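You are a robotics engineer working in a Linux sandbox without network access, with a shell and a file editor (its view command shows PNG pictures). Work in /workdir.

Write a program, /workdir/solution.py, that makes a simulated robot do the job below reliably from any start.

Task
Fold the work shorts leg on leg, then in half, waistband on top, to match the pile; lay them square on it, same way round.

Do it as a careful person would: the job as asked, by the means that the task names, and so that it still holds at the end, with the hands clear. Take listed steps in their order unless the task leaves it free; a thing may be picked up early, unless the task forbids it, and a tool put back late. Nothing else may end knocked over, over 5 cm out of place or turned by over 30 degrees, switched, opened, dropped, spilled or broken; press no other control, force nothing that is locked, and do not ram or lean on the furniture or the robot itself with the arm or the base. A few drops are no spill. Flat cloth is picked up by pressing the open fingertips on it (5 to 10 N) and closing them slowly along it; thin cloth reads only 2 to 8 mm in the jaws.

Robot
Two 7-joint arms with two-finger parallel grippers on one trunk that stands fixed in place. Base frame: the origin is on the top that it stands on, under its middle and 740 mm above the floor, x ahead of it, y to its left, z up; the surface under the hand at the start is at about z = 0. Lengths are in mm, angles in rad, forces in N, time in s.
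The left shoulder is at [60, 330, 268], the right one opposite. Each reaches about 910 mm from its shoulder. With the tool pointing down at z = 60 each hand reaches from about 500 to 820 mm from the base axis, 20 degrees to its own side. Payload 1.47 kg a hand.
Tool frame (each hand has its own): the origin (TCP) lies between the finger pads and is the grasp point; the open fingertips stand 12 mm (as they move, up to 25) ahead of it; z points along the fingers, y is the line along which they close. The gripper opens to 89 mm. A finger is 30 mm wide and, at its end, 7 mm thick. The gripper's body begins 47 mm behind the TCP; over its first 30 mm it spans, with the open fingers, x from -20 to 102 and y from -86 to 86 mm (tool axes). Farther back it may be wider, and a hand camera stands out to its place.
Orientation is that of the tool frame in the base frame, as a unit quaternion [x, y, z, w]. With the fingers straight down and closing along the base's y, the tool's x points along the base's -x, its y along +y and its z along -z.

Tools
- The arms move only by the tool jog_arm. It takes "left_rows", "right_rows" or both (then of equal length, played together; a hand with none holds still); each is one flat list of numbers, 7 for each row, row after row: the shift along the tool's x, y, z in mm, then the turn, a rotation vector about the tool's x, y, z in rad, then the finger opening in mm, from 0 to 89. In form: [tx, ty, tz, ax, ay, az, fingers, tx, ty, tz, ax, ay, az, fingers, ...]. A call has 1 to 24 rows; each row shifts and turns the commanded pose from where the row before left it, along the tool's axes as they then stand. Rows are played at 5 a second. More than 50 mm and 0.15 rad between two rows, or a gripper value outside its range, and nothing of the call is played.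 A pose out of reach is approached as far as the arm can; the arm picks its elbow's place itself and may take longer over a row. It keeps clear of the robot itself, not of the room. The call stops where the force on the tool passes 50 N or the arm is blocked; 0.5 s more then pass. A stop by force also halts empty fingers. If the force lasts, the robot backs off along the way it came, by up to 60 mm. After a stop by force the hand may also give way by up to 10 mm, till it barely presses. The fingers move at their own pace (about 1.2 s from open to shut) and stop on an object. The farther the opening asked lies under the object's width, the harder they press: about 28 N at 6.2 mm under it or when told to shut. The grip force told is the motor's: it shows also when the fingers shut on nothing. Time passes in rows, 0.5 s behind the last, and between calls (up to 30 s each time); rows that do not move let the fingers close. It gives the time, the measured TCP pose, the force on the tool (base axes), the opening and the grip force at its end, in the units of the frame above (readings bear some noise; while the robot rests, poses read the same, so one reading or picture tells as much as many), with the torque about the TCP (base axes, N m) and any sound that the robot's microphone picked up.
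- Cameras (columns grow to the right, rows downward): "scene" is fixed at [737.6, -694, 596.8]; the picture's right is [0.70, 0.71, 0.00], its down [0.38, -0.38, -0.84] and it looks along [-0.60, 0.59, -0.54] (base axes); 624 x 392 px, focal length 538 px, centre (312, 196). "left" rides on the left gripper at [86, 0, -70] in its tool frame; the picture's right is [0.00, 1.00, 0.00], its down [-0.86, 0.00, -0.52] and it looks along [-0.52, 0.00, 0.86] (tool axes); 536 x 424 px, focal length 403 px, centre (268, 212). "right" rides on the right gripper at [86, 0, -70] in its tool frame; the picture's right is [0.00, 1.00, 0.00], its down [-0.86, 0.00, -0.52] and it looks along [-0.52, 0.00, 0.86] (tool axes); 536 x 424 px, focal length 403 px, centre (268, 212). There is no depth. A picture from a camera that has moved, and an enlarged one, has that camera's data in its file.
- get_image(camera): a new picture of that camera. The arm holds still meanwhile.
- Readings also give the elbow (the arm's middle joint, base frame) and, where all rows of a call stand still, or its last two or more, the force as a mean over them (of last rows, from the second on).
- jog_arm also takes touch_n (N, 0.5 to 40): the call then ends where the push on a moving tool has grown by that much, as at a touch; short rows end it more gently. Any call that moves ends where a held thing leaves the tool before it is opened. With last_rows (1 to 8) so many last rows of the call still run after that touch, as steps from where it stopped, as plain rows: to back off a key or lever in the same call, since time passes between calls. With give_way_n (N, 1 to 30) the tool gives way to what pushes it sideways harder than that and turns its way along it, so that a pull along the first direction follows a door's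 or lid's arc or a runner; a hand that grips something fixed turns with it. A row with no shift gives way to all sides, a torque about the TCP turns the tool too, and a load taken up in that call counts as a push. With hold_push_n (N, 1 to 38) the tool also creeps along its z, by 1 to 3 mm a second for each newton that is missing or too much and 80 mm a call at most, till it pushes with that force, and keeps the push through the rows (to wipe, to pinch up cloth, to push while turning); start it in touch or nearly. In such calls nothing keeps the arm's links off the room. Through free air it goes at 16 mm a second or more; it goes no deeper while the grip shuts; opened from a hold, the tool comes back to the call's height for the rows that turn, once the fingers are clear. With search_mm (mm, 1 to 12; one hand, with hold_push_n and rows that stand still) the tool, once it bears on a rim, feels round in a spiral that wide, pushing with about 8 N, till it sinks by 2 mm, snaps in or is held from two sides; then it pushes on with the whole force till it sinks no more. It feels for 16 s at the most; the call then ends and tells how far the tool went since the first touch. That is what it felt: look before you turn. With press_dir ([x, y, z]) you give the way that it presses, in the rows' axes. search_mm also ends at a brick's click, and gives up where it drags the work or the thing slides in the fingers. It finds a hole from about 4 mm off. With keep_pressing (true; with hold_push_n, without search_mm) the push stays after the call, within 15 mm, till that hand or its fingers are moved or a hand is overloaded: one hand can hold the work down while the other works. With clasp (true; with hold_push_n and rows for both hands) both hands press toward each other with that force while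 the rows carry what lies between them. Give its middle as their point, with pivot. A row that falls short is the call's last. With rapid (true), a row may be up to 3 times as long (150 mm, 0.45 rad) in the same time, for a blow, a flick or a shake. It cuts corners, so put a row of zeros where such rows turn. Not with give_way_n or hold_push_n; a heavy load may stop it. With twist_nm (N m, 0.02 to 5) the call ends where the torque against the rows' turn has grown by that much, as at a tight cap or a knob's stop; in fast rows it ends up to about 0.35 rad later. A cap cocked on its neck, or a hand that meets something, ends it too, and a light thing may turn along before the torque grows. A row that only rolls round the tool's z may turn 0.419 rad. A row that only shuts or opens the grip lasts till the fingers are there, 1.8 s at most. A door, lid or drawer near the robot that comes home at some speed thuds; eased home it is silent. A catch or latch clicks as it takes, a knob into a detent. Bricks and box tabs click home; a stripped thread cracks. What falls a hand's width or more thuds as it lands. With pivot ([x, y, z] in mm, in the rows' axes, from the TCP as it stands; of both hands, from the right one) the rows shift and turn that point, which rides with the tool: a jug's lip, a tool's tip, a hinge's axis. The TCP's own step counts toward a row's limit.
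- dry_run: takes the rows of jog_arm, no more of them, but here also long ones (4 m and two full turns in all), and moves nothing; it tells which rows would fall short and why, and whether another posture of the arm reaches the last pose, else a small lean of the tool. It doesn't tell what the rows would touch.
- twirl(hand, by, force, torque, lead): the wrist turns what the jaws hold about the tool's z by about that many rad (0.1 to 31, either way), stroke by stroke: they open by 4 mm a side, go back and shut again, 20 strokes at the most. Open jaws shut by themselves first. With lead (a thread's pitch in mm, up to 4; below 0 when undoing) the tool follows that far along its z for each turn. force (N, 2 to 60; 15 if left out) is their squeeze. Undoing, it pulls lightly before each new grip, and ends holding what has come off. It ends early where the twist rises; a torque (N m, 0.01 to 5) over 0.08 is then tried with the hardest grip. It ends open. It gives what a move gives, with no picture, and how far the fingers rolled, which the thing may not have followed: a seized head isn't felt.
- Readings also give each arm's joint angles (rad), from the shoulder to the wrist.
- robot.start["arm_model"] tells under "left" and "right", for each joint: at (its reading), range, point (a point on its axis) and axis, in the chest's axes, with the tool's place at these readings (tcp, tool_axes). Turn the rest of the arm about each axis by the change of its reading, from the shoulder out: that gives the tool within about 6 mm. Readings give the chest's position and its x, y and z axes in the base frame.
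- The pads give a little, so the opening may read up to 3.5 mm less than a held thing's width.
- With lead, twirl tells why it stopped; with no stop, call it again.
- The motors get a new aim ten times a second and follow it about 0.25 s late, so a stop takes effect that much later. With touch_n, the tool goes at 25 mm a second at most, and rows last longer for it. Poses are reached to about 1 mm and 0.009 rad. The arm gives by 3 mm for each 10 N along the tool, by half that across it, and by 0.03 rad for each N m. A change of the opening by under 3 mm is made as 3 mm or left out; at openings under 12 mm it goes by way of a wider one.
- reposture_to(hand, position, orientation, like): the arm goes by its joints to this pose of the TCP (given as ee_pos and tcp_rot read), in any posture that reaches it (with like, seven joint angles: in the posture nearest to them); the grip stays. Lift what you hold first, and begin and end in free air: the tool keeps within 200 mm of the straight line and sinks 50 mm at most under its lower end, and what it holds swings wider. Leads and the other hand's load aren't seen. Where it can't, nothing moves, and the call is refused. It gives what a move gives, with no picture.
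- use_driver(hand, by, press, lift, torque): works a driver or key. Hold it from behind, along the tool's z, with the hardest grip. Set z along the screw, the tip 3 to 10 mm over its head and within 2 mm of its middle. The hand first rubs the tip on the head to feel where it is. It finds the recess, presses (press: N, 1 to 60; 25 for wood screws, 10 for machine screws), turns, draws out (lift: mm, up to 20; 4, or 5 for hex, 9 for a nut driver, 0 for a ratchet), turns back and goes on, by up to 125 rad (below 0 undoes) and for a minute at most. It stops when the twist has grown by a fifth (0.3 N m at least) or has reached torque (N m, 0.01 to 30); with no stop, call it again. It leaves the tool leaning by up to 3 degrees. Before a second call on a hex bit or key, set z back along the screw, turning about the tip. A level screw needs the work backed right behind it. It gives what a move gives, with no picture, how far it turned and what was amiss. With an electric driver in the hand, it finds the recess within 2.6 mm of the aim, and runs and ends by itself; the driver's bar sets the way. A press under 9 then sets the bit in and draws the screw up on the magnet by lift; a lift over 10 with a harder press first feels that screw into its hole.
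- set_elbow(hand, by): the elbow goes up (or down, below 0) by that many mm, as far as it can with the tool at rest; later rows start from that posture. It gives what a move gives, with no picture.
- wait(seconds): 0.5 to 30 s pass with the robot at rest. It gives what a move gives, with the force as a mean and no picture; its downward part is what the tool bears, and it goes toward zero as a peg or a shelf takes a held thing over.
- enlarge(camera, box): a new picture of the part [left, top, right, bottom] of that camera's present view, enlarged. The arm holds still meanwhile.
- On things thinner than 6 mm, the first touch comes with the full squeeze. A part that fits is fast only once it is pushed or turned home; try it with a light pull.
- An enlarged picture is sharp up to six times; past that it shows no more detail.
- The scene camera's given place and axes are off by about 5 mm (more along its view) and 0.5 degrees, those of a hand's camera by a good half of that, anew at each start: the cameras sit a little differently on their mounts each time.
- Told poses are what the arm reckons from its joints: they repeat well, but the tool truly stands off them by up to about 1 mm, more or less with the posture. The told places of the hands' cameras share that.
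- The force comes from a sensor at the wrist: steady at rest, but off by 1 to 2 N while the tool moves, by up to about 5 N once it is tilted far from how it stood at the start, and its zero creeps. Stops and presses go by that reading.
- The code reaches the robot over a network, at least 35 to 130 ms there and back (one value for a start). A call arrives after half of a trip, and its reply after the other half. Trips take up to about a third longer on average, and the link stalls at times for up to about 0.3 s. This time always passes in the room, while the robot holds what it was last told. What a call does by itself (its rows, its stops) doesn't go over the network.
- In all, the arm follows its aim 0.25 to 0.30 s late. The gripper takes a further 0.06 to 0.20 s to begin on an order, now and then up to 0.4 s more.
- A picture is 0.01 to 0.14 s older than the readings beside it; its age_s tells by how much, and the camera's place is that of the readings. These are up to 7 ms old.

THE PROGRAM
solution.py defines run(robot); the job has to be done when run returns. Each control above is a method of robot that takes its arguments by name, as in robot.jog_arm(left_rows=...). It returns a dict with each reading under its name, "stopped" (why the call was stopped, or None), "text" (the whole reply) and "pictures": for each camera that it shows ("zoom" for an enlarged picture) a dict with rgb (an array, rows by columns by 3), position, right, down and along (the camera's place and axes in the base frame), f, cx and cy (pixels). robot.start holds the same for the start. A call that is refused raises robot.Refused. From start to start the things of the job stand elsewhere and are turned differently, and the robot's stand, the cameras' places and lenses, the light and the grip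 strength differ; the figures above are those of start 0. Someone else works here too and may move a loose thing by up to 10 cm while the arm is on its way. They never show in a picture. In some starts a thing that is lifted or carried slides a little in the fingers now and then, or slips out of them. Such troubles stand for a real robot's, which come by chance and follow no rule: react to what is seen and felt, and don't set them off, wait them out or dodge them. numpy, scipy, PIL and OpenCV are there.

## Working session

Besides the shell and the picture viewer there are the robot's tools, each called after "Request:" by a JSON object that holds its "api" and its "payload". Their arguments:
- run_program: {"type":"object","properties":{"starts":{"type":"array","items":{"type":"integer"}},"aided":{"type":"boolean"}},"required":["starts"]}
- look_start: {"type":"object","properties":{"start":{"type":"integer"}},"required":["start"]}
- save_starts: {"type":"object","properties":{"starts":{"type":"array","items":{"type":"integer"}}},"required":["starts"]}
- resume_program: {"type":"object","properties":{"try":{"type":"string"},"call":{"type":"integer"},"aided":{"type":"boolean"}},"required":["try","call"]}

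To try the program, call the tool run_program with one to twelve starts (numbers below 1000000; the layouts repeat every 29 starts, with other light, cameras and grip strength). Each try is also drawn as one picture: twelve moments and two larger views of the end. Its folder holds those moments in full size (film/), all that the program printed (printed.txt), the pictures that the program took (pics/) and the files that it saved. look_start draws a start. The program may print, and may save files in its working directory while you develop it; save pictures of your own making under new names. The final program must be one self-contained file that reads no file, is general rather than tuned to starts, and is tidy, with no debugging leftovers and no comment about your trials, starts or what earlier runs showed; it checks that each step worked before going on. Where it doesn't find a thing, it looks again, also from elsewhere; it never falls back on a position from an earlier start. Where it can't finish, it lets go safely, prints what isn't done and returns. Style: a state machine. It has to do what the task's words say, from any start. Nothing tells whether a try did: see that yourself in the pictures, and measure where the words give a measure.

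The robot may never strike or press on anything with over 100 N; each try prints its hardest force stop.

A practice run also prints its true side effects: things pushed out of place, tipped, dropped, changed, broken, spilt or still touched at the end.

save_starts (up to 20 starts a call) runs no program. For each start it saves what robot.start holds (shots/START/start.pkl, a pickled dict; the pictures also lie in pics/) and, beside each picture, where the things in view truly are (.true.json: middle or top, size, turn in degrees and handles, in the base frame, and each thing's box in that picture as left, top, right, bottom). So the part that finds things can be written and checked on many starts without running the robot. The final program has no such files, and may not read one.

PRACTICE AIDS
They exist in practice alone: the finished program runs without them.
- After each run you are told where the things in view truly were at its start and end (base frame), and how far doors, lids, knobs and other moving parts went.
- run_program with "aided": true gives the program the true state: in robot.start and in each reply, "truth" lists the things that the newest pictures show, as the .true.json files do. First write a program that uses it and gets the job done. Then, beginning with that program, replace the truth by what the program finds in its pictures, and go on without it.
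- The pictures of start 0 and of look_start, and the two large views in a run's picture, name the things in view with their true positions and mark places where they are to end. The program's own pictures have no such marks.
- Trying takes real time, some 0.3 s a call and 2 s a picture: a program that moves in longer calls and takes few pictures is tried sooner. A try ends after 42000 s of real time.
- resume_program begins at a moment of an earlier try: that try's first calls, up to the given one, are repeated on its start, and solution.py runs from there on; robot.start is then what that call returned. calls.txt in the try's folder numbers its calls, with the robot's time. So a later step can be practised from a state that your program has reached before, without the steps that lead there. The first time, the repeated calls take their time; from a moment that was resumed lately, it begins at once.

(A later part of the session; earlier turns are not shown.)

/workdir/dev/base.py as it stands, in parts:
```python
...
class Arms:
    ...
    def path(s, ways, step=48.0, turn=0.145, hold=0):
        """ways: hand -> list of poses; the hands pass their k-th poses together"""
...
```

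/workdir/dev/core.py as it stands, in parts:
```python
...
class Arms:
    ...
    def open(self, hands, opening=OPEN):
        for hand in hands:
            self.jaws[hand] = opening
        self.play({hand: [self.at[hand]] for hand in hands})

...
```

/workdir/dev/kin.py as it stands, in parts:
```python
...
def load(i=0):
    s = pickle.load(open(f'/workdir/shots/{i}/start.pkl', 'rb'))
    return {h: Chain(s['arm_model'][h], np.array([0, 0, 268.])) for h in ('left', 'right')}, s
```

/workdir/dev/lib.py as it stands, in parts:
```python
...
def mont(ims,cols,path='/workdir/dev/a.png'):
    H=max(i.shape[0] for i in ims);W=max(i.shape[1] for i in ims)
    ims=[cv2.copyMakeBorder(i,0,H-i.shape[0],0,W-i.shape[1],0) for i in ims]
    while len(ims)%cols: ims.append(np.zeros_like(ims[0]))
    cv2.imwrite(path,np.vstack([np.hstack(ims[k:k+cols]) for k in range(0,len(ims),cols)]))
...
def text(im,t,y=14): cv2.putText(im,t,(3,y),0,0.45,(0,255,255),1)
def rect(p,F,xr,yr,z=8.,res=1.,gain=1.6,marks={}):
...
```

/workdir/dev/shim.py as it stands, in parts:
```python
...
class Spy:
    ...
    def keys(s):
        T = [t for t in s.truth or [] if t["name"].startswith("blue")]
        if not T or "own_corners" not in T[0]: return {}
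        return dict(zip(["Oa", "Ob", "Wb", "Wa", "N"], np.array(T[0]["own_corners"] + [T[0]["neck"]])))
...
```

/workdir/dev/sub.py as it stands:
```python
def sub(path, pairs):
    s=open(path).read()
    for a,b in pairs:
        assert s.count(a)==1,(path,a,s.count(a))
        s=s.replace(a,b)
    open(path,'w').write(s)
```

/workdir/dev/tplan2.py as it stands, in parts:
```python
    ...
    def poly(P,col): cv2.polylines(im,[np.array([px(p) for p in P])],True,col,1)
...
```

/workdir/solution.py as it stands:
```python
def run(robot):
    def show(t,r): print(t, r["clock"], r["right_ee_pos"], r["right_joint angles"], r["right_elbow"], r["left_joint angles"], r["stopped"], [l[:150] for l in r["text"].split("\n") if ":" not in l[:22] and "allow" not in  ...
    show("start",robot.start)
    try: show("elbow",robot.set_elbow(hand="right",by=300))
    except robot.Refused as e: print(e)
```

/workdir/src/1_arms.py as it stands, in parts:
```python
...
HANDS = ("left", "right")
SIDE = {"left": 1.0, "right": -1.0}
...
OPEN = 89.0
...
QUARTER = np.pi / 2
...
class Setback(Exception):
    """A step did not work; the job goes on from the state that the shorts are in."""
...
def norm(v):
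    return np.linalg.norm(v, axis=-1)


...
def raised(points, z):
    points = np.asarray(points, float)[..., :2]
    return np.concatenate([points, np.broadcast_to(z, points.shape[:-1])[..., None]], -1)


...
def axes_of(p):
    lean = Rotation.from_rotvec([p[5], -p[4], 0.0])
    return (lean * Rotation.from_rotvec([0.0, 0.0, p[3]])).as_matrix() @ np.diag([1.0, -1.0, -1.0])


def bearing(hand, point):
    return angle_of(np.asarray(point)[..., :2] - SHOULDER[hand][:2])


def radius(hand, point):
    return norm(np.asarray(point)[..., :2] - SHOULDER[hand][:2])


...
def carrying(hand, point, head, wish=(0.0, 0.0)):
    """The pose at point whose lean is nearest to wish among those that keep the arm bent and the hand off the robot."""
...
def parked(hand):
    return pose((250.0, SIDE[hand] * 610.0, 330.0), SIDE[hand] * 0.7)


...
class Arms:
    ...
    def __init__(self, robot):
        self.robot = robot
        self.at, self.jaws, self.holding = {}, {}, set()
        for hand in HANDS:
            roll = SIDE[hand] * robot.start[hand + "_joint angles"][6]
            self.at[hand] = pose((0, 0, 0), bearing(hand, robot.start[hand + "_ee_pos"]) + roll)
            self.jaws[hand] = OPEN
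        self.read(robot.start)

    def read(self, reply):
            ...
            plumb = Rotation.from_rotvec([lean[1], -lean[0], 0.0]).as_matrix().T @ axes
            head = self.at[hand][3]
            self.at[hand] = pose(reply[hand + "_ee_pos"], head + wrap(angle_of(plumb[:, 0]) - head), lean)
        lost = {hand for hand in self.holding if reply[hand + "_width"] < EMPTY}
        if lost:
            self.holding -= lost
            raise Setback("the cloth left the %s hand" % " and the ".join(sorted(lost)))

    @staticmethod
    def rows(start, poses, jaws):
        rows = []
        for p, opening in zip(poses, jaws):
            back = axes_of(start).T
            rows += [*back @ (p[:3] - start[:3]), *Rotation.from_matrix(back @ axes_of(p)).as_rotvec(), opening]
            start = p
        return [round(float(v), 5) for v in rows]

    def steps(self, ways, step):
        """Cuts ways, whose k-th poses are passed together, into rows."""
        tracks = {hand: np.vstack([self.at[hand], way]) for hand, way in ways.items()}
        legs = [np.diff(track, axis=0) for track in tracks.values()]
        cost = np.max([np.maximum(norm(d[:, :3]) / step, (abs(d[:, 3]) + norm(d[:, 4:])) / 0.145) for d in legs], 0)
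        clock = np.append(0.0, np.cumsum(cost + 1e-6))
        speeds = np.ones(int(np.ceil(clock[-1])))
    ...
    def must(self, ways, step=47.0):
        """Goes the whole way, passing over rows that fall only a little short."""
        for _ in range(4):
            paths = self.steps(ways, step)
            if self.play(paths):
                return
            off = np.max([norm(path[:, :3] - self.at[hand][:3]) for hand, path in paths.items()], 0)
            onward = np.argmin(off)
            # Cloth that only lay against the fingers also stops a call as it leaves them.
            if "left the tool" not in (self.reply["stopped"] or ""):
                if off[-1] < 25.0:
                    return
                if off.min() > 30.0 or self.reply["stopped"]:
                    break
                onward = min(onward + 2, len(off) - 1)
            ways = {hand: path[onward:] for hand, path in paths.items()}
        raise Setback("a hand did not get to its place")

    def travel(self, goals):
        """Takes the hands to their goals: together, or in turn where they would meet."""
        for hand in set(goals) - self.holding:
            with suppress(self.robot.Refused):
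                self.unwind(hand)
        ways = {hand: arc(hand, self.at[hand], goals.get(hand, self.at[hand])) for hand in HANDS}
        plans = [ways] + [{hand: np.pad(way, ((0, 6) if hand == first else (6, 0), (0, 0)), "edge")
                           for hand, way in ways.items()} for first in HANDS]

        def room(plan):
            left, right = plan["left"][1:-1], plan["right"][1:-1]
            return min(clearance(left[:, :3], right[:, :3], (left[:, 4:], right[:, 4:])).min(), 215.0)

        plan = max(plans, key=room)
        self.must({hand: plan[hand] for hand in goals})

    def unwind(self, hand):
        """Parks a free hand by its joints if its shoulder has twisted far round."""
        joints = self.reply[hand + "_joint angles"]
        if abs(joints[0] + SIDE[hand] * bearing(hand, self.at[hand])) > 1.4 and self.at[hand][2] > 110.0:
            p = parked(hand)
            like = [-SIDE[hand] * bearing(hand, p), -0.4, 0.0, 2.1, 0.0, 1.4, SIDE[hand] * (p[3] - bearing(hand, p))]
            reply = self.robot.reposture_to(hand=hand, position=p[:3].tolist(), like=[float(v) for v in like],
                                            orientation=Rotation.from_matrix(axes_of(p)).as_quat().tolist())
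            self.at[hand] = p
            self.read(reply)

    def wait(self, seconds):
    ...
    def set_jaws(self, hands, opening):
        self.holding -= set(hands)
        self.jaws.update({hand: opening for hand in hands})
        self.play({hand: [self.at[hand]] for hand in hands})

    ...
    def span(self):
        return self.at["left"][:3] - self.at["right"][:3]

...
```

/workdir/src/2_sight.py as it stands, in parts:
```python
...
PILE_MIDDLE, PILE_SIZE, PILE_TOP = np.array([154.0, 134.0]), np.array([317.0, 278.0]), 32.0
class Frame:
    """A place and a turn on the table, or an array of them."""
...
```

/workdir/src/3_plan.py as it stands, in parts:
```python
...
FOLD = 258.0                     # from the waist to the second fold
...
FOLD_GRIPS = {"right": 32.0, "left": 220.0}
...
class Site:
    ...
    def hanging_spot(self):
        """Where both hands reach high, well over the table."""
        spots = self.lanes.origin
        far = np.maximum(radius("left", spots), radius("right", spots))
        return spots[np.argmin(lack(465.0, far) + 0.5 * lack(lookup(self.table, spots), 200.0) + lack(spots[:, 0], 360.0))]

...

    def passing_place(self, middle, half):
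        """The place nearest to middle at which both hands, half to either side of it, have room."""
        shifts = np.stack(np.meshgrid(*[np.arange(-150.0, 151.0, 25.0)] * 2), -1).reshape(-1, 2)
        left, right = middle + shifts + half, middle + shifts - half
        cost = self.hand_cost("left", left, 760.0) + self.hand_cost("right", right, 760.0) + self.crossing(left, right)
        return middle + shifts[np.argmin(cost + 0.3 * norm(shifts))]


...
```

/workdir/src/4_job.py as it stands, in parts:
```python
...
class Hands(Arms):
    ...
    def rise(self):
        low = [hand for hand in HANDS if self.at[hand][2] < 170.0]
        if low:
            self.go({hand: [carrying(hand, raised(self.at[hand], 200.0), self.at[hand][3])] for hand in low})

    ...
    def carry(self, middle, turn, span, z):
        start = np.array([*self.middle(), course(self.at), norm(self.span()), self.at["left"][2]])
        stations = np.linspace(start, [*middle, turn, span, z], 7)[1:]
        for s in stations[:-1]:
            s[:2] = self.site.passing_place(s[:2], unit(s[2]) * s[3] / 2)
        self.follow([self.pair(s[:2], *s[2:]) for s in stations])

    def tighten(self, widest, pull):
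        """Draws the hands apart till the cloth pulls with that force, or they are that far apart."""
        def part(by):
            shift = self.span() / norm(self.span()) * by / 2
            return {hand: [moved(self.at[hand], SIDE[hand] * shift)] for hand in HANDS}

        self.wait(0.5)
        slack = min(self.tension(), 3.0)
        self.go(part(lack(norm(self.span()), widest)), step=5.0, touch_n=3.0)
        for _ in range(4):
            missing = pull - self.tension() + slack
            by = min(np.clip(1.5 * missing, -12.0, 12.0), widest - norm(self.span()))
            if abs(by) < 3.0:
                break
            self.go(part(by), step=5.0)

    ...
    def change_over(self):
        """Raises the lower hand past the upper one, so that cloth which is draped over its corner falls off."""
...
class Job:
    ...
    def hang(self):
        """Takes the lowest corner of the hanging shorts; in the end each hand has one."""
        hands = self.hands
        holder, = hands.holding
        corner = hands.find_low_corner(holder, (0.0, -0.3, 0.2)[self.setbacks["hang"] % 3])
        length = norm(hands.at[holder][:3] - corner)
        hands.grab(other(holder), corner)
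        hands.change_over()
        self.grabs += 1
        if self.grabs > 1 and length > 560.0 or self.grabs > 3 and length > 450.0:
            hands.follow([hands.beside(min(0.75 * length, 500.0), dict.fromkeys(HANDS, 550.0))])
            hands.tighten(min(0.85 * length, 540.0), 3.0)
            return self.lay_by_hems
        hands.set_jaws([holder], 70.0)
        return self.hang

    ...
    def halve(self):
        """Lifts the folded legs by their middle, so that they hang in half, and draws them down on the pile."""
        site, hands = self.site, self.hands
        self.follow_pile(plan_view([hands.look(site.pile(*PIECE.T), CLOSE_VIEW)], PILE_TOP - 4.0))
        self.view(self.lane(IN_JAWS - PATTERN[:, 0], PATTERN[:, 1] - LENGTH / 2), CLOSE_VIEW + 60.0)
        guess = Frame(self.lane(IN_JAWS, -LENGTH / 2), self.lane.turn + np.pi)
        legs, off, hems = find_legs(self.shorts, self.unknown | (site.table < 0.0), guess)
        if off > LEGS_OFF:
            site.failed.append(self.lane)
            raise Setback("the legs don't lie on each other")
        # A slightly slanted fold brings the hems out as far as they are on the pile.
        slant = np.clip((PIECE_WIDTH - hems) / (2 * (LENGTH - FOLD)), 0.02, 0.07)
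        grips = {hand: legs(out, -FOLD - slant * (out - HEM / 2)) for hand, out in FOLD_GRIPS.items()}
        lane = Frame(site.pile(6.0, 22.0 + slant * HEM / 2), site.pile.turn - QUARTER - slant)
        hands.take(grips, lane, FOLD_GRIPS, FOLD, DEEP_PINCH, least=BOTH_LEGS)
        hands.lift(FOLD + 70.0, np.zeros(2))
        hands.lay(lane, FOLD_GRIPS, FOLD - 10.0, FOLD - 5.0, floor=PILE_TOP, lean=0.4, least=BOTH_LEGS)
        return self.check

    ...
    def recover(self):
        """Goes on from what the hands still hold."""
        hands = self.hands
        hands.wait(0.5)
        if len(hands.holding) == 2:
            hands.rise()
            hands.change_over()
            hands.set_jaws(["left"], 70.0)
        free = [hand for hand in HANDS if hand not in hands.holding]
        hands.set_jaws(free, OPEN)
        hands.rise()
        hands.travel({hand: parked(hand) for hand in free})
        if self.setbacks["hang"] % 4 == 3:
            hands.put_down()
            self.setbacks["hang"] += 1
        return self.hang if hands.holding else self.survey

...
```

```bash
cd /workdir && python3 - <<'P'
exec(open('dev/sub.py').read())
sub('src/1_arms.py',[
('self.at, self.jaws, self.holding = {}, {}, set()','self.at, self.jaws, self.holding, self.stuck = {}, {}, set(), set()'),
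('''        for _ in range(4):
            paths = self.steps(ways, step)''','''        for skip in (10.0, 30.0, 60.0, 90.0, 0.0):
            paths = self.steps(ways, step)'''),
('''                onward = min(onward + 2, len(off) - 1)
''','''                onward = min(onward + max(np.sum(off[onward:] < off[onward] + skip), 2), len(off) - 1)
'''),
('''        raise Setback("a hand did not get to its place")''','''        self.stuck |= set(ways)
        raise Setback("a hand did not get to its place")'''),
('''            with suppress(self.robot.Refused):
                self.unwind(hand)
''','''            self.unwind(hand, parked(hand))
'''),
('''    def unwind(self, hand):
        """Parks a free hand by its joints if its shoulder has twisted far round."""
        joints = self.reply[hand + "_joint angles"]
        if abs(joints[0] + SIDE[hand] * bearing(hand, self.at[hand])) > 1.4 and self.at[hand][2] > 110.0:
            p = parked(hand)
            like = [-SIDE[hand] * bearing(hand, p), -0.4, 0.0, 2.1, 0.0, 1.4, SIDE[hand] * (p[3] - bearing(hand, p))]
            reply = self.robot.reposture_to(hand=hand, position=p[:3].tolist(), like=[float(v) for v in like],
                                            orientation=Rotation.from_matrix(axes_of(p)).as_quat().tolist())
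            self.at[hand] = p
            self.read(reply)
''','''    def unwind(self, hand, p):
        """Takes an arm to pose p by its joints if it is stuck, its shoulder is twisted or its wrist has flipped."""
        joints = self.reply[hand + "_joint angles"]
        twisted = abs(joints[0] + SIDE[hand] * bearing(hand, self.at[hand])) > 1.2
        flipped = abs(joints[4]) > 1.6 or joints[5] < 0.0
        if not (twisted or flipped or hand in self.stuck) or self.at[hand][2] < 90.0:
            return
        like = [-SIDE[hand] * bearing(hand, p), -0.4, 0.0, 2.1, 0.0, 1.4, SIDE[hand] * (p[3] - bearing(hand, p))]
        with suppress(self.robot.Refused):
            reply = self.robot.reposture_to(hand=hand, position=p[:3].tolist(), like=[float(v) for v in like],
                                            orientation=Rotation.from_matrix(axes_of(p)).as_quat().tolist())
            self.at[hand] = p
            self.stuck.discard(hand)
            self.read(reply)
'''),
])
sub('src/3_plan.py',[
('''    def passing_place(self''','''    @staticmethod
    def last_run(lane):
        """How far back along that lane the hands can begin to lay the folded shorts, clear of the shoulders."""
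        runs = FOLD - np.arange(5.0, 36.0, 5.0)
        room = np.min([radius(hand, lane(-runs, out)) for hand in HANDS for out in FOLD_GRIPS.values()], 0)
        return runs[np.argmax(np.minimum(room, 112.0))]

    def passing_place(self'''),
])
sub('src/4_job.py',[
('FOLD - 10.0, FOLD - 5.0, floor','FOLD - 10.0, site.last_run(lane), floor'),
('''        """Goes on from what the hands still hold."""''','''        """Goes on from what one of the hands still holds."""'''),
('''            hands.change_over()
            hands.set_jaws(["left"], 70.0)
        free = [hand for hand in HANDS if hand not in hands.holding]
        hands.set_jaws(free, OPEN)
        hands.rise()
        hands.travel({hand: parked(hand) for hand in free})
''','''            with suppress(Setback):
                hands.carry(self.site.hanging_spot(), QUARTER, min(norm(hands.span()), 250.0), 600.0)
        holder = max(hands.holding, default=None)
        free = [hand for hand in HANDS if hand != holder]
        hands.set_jaws(free, OPEN)
        hands.rise()
        hands.travel({hand: parked(hand) for hand in free})
        if holder:
            spot = self.site.hanging_spot()
            hands.unwind(holder, carrying(holder, raised(spot, 700.0), bearing(holder, spot)))
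'''),
])
P
cat > dev/t1.py <<'P'
exec(open('/workdir/dev/ulib.py').read())
ims=[]
for d in sorted(os.path.basename(x) for x in glob.glob('/workdir/runs/04[25]_*')):
    if 'Done' not in open(f'/workdir/runs/{d}/printed.txt').read(): continue
    L=load(d); it=[i for i in L if i['tag']=='zoom'][-1]; n=[i['notes'] for i in L if 'pile' in i.get('notes',{})][-1]; F=Frame(*n['pile']); B=Frame(F(*PILE_MIDDLE),F.turn+.017)
    k=keys([i for i in L if i['truth']][-1])
    im,to=rect(it['pic'],B,(-190,190),(-165,165),z=45,res=1.4,gain=1.6,marks={a:v[:2] for a,v in k.items()}); poly(im,to,B([-158.5,158.5,158.5,-158.5],[-139,-139,139,139])); text(im,f"{d[9:]} top{[i for i in L if i['truth']][-1]['truth']['top_z']:.0f}"); ims.append(im)
mont(ims,7)
P
python3 dev/t1.py
```

```text
(no output)
```

View /workdir/dev/a.png

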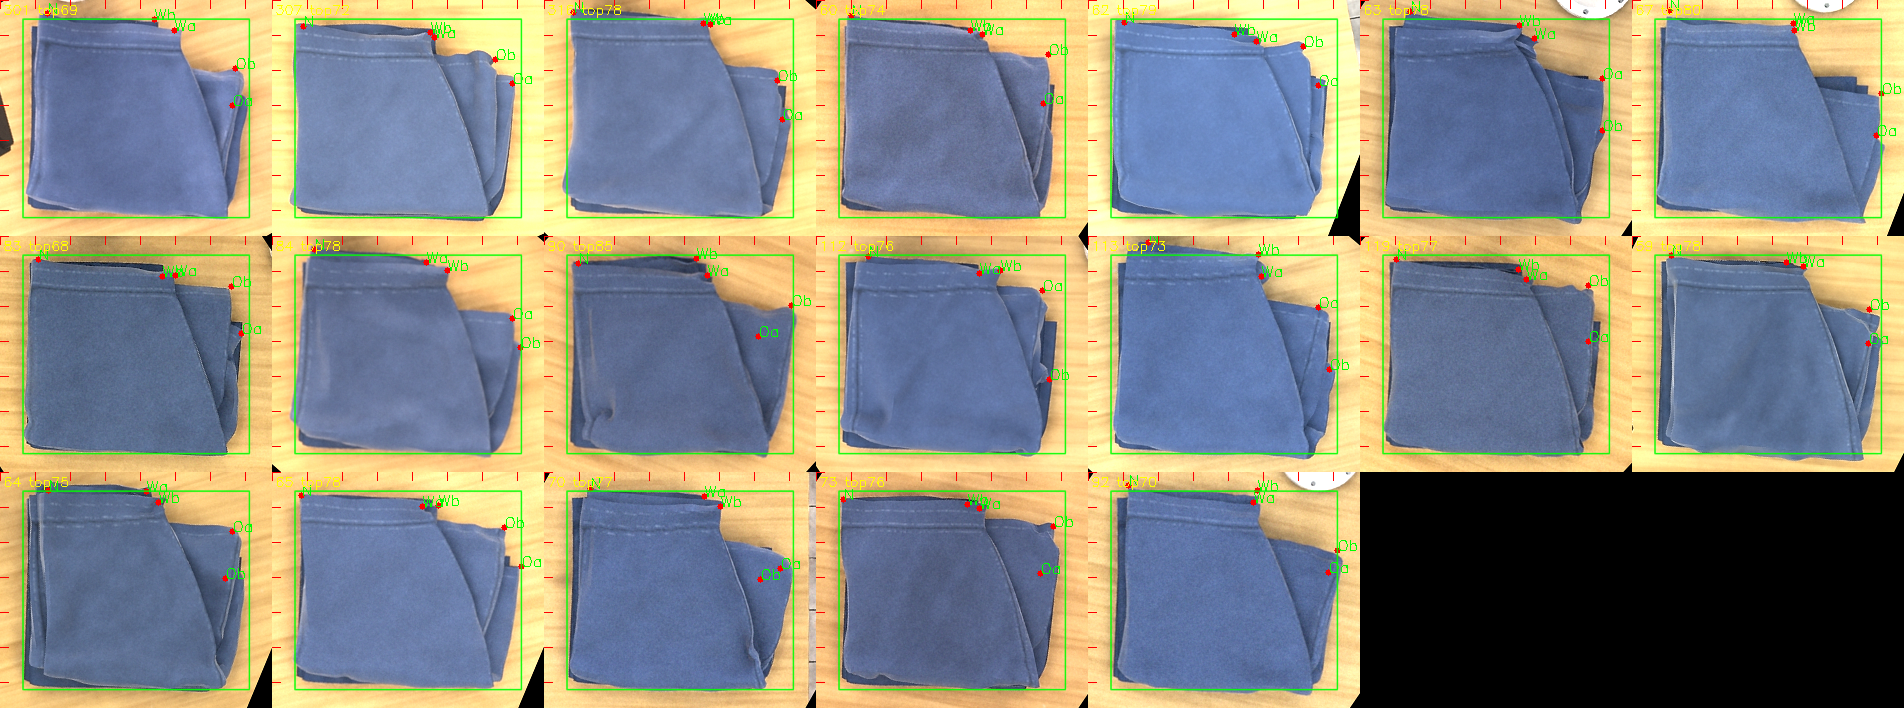

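```bash
cd /workdir && cat dev/mk.sh && wc -l src/*.py && cat dev/x3.py | head -80 && cat dev/reh.sh
```

```text
#!/bin/bash
# mk.sh final | mk.sh dev/xN.py (defines DEV(job))
cd /workdir
if [ "$1" = final ]; then cat src/[1-9]*.py > solution.py
else
 { cat src/[1-9]*.py; echo 'STATES = [n for n in "survey pick hang lay_by_hems lay_by_waist take_hems fold_legs halve smooth check recover".split() if hasattr(Job, n)]'; cat dev/shim.py "$1"; } > solution.py
fi
python3 -c "import solution" && wc -l solution.py
  300 src/1_arms.py
  306 src/2_sight.py
  192 src/3_plan.py
  499 src/4_job.py
 1297 total
# air rehearsal of all lays, 75 mm higher than in earnest
def DEV(job):
    job.survey(); h, site, R = job.hands, job.site, job.robot
    site.floor = lambda p: 60.0 + 0 * norm(np.asarray(p)[..., :2])
    Hands.touch = lambda self, s: None
    _play = Hands.play
    Hands.play = lambda self, p, jaws=None, hold_push_n=0, **k: _play(self, p, jaws, **k)
    Hands.sweep = lambda self, s: None
    Hands.confirm_hold = lambda self, s: None
    Hands.tighten = lambda self, *a: None
    Hands.let_go = lambda self: self.rise()
    def tr(name, f):
        R.tag = name
        try: f()
        except (Setback, R.Refused) as e: say("FAIL", name, e); h.rise()
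    L = site.hem_lane(540.0)
    def hems():
        h.travel({s: carrying(s, raised(site.hanging_spot() + (20.0, SIDE[s] * 270), 540.0), SIDE[s] * QUARTER) for s in HANDS})
        h.lay(L, {s: SIDE[s] * 270 for s in HANDS}, LENGTH - 28.0, HEM_RUN, lead=180.0)
    tr("hems", hems)
    W = site.waist_lane()
    def waist():
        h.take(job.share_out(L(-270, 176), L(-270, -176)), W, {s: -SIDE[s] * WAIST for s in HANDS}, WAIST_RUN, CORNER_PINCH)
        h.lift(480.0, 0.7 * (L(-100, 0) - h.middle()))
        h.lay(W, {s: -SIDE[s] * 180 for s in HANDS}, LENGTH - INSET, WAIST_RUN)
    tr("waist", waist)
    global seam_grips, find_legs
    seam_grips = lambda *a: (W(-30, 0), [(W(-400, 0), 0.0)])
    tr("legs", job.fold_legs)
    find_legs = lambda a, b, g: (g, 0, 290)
    job.view = lambda *a: None; job.follow_pile = lambda b: None
    tr("halve", job.halve)
    tr("finish", job.finish)
for d in runs/$1_*; do echo "== ${d#runs/}: $(grep -E "^  (lay|pinch)" $d/say.txt | sed -E 's/ (Oa|Ob|Wa|Wb|N):[0-9]+//g; s/^ +//; s/pinch/p/' | tr '\n' ';')";  grep -E "^( ! (short|stop)|FAIL|Trace|.*Error)" $d/say.txt | sed -E 's/row [0-9]+ \(//; s/the arm (would )?//' | cut -c1-200; done
```

```bash
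cd /workdir && cat src/1_arms.py
```

```text
"""Folds the work shorts leg on leg, then in half, and lays them square on the pile.

Every step looks from above, pinches the cloth, lets it hang and draws it down flat.
Lengths are in mm and angles in rad, in the base frame.
"""
from collections import Counter
from contextlib import suppress

import cv2
import numpy as np
from scipy import ndimage
from scipy.spatial.transform import Rotation

HANDS = ("left", "right")
SIDE = {"left": 1.0, "right": -1.0}
SHOULDER = {"left": np.array([60.0, 330.0, 268.0]), "right": np.array([60.0, -330.0, 268.0])}
UPPER_ARM, FOREARM, HAND_LENGTH, WRIST_OFFSET = 298.0, 351.0, 246.0, 76.0
CAMERA_AT = np.array([86.0, 0.0, -70.0])
CAMERA_TILT = 0.544
OPEN = 89.0
EMPTY = 0.6                      # jaws that read less hold nothing
SWING_ROWS = 6                   # speeding up over one swing of the hanging cloth leaves it still
QUARTER = np.pi / 2
LEANS = np.stack(np.meshgrid(*[np.arange(-1.4, 1.41, 0.04)] * 2), -1).reshape(-1, 2)
LEANS = LEANS[np.hypot(*LEANS.T) < 1.41]


class Setback(Exception):
    """A step did not work; the job goes on from the state that the shorts are in."""


def unit(angle):
    return np.stack([np.cos(angle), np.sin(angle)], -1)


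def angle_of(v):
    return np.arctan2(v[..., 1], v[..., 0])


def wrap(angle, period=2 * np.pi):
    return (angle + period / 2) % period - period / 2


def norm(v):
    return np.linalg.norm(v, axis=-1)


def lack(value, least):
    return np.maximum(least - value, 0.0)


def raised(points, z):
    points = np.asarray(points, float)[..., :2]
    return np.concatenate([points, np.broadcast_to(z, points.shape[:-1])[..., None]], -1)


def other(hand):
    return HANDS[1 - HANDS.index(hand)]


# ---------------------------------------------------------------- poses

def pose(point, head, lean=(0.0, 0.0)):
    """A hand's pose: TCP, bearing of the camera's side, and lean of the fingers from plumb."""
    return np.array([*point, head, *lean], float)


def axes_of(p):
    lean = Rotation.from_rotvec([p[5], -p[4], 0.0])
    return (lean * Rotation.from_rotvec([0.0, 0.0, p[3]])).as_matrix() @ np.diag([1.0, -1.0, -1.0])


def bearing(hand, point):
    return angle_of(np.asarray(point)[..., :2] - SHOULDER[hand][:2])


def radius(hand, point):
    return norm(np.asarray(point)[..., :2] - SHOULDER[hand][:2])


def wrist(hand, point, lean):
    """The back of the hand and the forearm's end, from the shoulder."""
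    size = norm(lean)
    fingers = raised(lean * np.sinc(size / np.pi)[..., None], -np.cos(size))
    back = point - SHOULDER[hand] - HAND_LENGTH * fingers
    aside = back - np.sum(back * fingers, -1, keepdims=True) * fingers
    return back, back - WRIST_OFFSET * aside / (norm(aside)[..., None] + 1e-6)


def stretch(hand, point, lean):
    return norm(wrist(hand, point, lean)[1])


def skeleton(hand, point, lean):
    """Points along the arm, with its elbow up."""
    back, end = wrist(hand, point, lean)
    far = np.clip(norm(end), 100.0, UPPER_ARM + FOREARM - 1.0)
    rise = np.arctan2(end[..., 2], norm(end[..., :2]))
    rise = rise + np.arccos((far ** 2 + UPPER_ARM ** 2 - FOREARM ** 2) / (2 * far * UPPER_ARM))
    elbow = UPPER_ARM * raised(unit(angle_of(end)) * np.cos(rise)[..., None], np.sin(rise))
    joints = [0 * end, elbow, end, back, point - SHOULDER[hand]]
    parts = [a + (b - a) * s for a, b, n in zip(joints, joints[1:], (4, 6, 1, 4)) for s in np.arange(1, n + 1) / n]
    return np.stack(parts, -2) + SHOULDER[hand]


def clearance(left, right, leans=(np.zeros(2), np.zeros(2))):
    """The least distance between the two arms' middle lines."""
    a, b = skeleton("left", left, leans[0]), skeleton("right", right, leans[1])
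    return norm(a[..., :, None, :] - b[..., None, :, :]).min((-1, -2))


def carrying(hand, point, head, wish=(0.0, 0.0)):
    """The pose at point whose lean is nearest to wish among those that keep the arm bent and the hand off the robot."""
    leans, point = np.vstack([wish, LEANS]), np.asarray(point, float)
    back, end = wrist(hand, point, leans)
    body = np.linspace(point, back + SHOULDER[hand], 4)[1:]
    near = (lack(norm(body - SHOULDER[hand]), 172.0)
            + lack(norm(body - SHOULDER[other(hand)]), 220.0 if point[2] > 70.0 else 180.0))
    cost = norm(leans - wish) + 0.03 * (lack(626.0, norm(end)) + lack(norm(end), 165.0)) + 0.08 * near.max(0)
    return pose(point, head, leans[np.argmin(cost)])


def looking(hand, target, height):
    """The pose whose camera looks down on target from that height."""
    head, far = bearing(hand, target), radius(hand, target)
    for out in np.arange(max(far, 300.0), 240.0, -15.0):
        p = pose((0, 0, 0), head, unit(head) * (CAMERA_TILT + np.arctan2(max(far - out, 0.0), height)))
        p[:3] = raised(SHOULDER[hand][:2] + unit(head) * out, height) - axes_of(p) @ CAMERA_AT
        if stretch(hand, p[:3], p[4:]) < 610.0:
            break
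    return p


def facing(hand, point, back, swing=0.0):
    """The pose whose camera, under the fingers, looks level at point from the hand's own side."""
    course = -SIDE[hand] * (1.8 + swing)
    p = pose((0, 0, 0), course + SIDE[hand] * np.pi, unit(course) * (QUARTER - CAMERA_TILT))
    p[:3] = point - raised(unit(course) * back, 0.0) - axes_of(p) @ CAMERA_AT
    return p


def parked(hand):
    return pose((250.0, SIDE[hand] * 610.0, 330.0), SIDE[hand] * 0.7)


def moved(p, shift):
    return p + np.append(shift, np.zeros(3))


def arc(hand, start, goal):
    """Poses from start to goal, swinging round the hand's shoulder."""
    way = np.linspace(start, goal, 7)
    swing = np.linspace(bearing(hand, start), bearing(hand, goal), 7)
    out = np.linspace(radius(hand, start), radius(hand, goal), 7)
    way[:, :2] = SHOULDER[hand][:2] + out[:, None] * unit(swing)
    way[1:-1] = [carrying(hand, p[:3], p[3], p[4:]) for p in way[1:-1]]
    return way


# ---------------------------------------------------------------- arms

class Arms:
    """Moves the hands through poses, and minds what they hold."""

    def __init__(self, robot):
        self.robot = robot
        self.at, self.jaws, self.holding, self.stuck = {}, {}, set(), set()
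        for hand in HANDS:
            roll = SIDE[hand] * robot.start[hand + "_joint angles"][6]
            self.at[hand] = pose((0, 0, 0), bearing(hand, robot.start[hand + "_ee_pos"]) + roll)
            self.jaws[hand] = OPEN
        self.read(robot.start)

    def read(self, reply):
        self.reply = reply
        for hand in HANDS:
            axes = Rotation.from_quat(reply[hand + "_tcp_rot"]).as_matrix()
            lean = unit(angle_of(axes[:, 2])) * np.arctan2(norm(axes[:2, 2]), -axes[2, 2])
            plumb = Rotation.from_rotvec([lean[1], -lean[0], 0.0]).as_matrix().T @ axes
            head = self.at[hand][3]
            self.at[hand] = pose(reply[hand + "_ee_pos"], head + wrap(angle_of(plumb[:, 0]) - head), lean)
        lost = {hand for hand in self.holding if reply[hand + "_width"] < EMPTY}
        if lost:
            self.holding -= lost
            raise Setback("the cloth left the %s hand" % " and the ".join(sorted(lost)))

    @staticmethod
    def rows(start, poses, jaws):
        rows = []
        for p, opening in zip(poses, jaws):
            back = axes_of(start).T
            rows += [*back @ (p[:3] - start[:3]), *Rotation.from_matrix(back @ axes_of(p)).as_rotvec(), opening]
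            start = p
        return [round(float(v), 5) for v in rows]

    def steps(self, ways, step):
        """Cuts ways, whose k-th poses are passed together, into rows."""
        tracks = {hand: np.vstack([self.at[hand], way]) for hand, way in ways.items()}
        legs = [np.diff(track, axis=0) for track in tracks.values()]
        cost = np.max([np.maximum(norm(d[:, :3]) / step, (abs(d[:, 3]) + norm(d[:, 4:])) / 0.145) for d in legs], 0)
        clock = np.append(0.0, np.cumsum(cost + 1e-6))
        speeds = np.ones(int(np.ceil(clock[-1])))
        if self.holding and len(speeds) > 3 and step > 20.0:
            speeds = np.convolve(speeds, np.ones(SWING_ROWS))
        ticks = clock[-1] * np.cumsum(speeds) / speeds.sum()
        return {hand: np.stack([np.interp(ticks, clock, c) for c in track.T], 1) for hand, track in tracks.items()}

    def play(self, paths, jaws=None, **options):
        """Plays the rows; tells whether all of them ran."""
        for first in range(0, len(next(iter(paths.values()))), 24):
            rows = {}
            for hand, path in paths.items():
                part = path[first:first + 24]
                start = path[first - 1] if first else self.at[hand]
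                rows[hand + "_rows"] = self.rows(start, part, jaws[hand] if jaws else [self.jaws[hand]] * len(part))
            heads = {hand: self.at[hand][3] for hand in paths}
            reply = self.robot.jog_arm(**rows, **options)
            ran = not reply["stopped"] and "out of reach" not in reply["text"]
            for hand, path in paths.items():
                goal = path[first:first + 24][-1][3]
                self.at[hand][3] = goal if ran else (goal + heads[hand]) / 2
            self.read(reply)
            if not ran:
                return False
        return True

    def go(self, ways, step=47.0, **options):
        return self.play(self.steps(ways, step), **options)

    def must(self, ways, step=47.0):
        """Goes the whole way, passing over rows that fall only a little short."""
        for skip in (10.0, 30.0, 60.0, 90.0, 0.0):
            paths = self.steps(ways, step)
            if self.play(paths):
                return
            off = np.max([norm(path[:, :3] - self.at[hand][:3]) for hand, path in paths.items()], 0)
            onward = np.argmin(off)
            # Cloth that only lay against the fingers also stops a call as it leaves them.
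            if "left the tool" not in (self.reply["stopped"] or ""):
                if off[-1] < 25.0:
                    return
                if off.min() > 30.0 or self.reply["stopped"]:
                    break
                onward = min(onward + max(np.sum(off[onward:] < off[onward] + skip), 2), len(off) - 1)
            ways = {hand: path[onward:] for hand, path in paths.items()}
        self.stuck |= set(ways)
        raise Setback("a hand did not get to its place")

    def travel(self, goals):
        """Takes the hands to their goals: together, or in turn where they would meet."""
        for hand in set(goals) - self.holding:
            self.unwind(hand, parked(hand))
        ways = {hand: arc(hand, self.at[hand], goals.get(hand, self.at[hand])) for hand in HANDS}
        plans = [ways] + [{hand: np.pad(way, ((0, 6) if hand == first else (6, 0), (0, 0)), "edge")
                           for hand, way in ways.items()} for first in HANDS]

        def room(plan):
            left, right = plan["left"][1:-1], plan["right"][1:-1]
            return min(clearance(left[:, :3], right[:, :3], (left[:, 4:], right[:, 4:])).min(), 215.0)

        plan = max(plans, key=room)
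        self.must({hand: plan[hand] for hand in goals})

    def unwind(self, hand, p):
        """Takes an arm to pose p by its joints if it is stuck, its shoulder is twisted or its wrist has flipped."""
        joints = self.reply[hand + "_joint angles"]
        twisted = abs(joints[0] + SIDE[hand] * bearing(hand, self.at[hand])) > 1.2
        flipped = abs(joints[4]) > 1.6 or joints[5] < 0.0
        if not (twisted or flipped or hand in self.stuck) or self.at[hand][2] < 90.0:
            return
        like = [-SIDE[hand] * bearing(hand, p), -0.4, 0.0, 2.1, 0.0, 1.4, SIDE[hand] * (p[3] - bearing(hand, p))]
        with suppress(self.robot.Refused):
            reply = self.robot.reposture_to(hand=hand, position=p[:3].tolist(), like=[float(v) for v in like],
                                            orientation=Rotation.from_matrix(axes_of(p)).as_quat().tolist())
            self.at[hand] = p
            self.stuck.discard(hand)
            self.read(reply)

    def wait(self, seconds):
        self.read(self.robot.wait(seconds=seconds))

    def set_jaws(self, hands, opening):
        self.holding -= set(hands)
        self.jaws.update({hand: opening for hand in hands})
        self.play({hand: [self.at[hand]] for hand in hands})

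    def confirm_hold(self, hands):
        self.holding |= set(hands)
        self.read(self.reply)

    def confirm_layers(self, least):
        if min(self.reply[hand + "_width"] for hand in HANDS) < least:
            raise Setback("a layer of the cloth is not in the jaws")

    def span(self):
        return self.at["left"][:3] - self.at["right"][:3]

    def tension(self):
        pull = np.subtract(self.reply["right_wrist_force"], self.reply["left_wrist_force"])
        return pull @ self.span() / norm(self.span()) / 2
```

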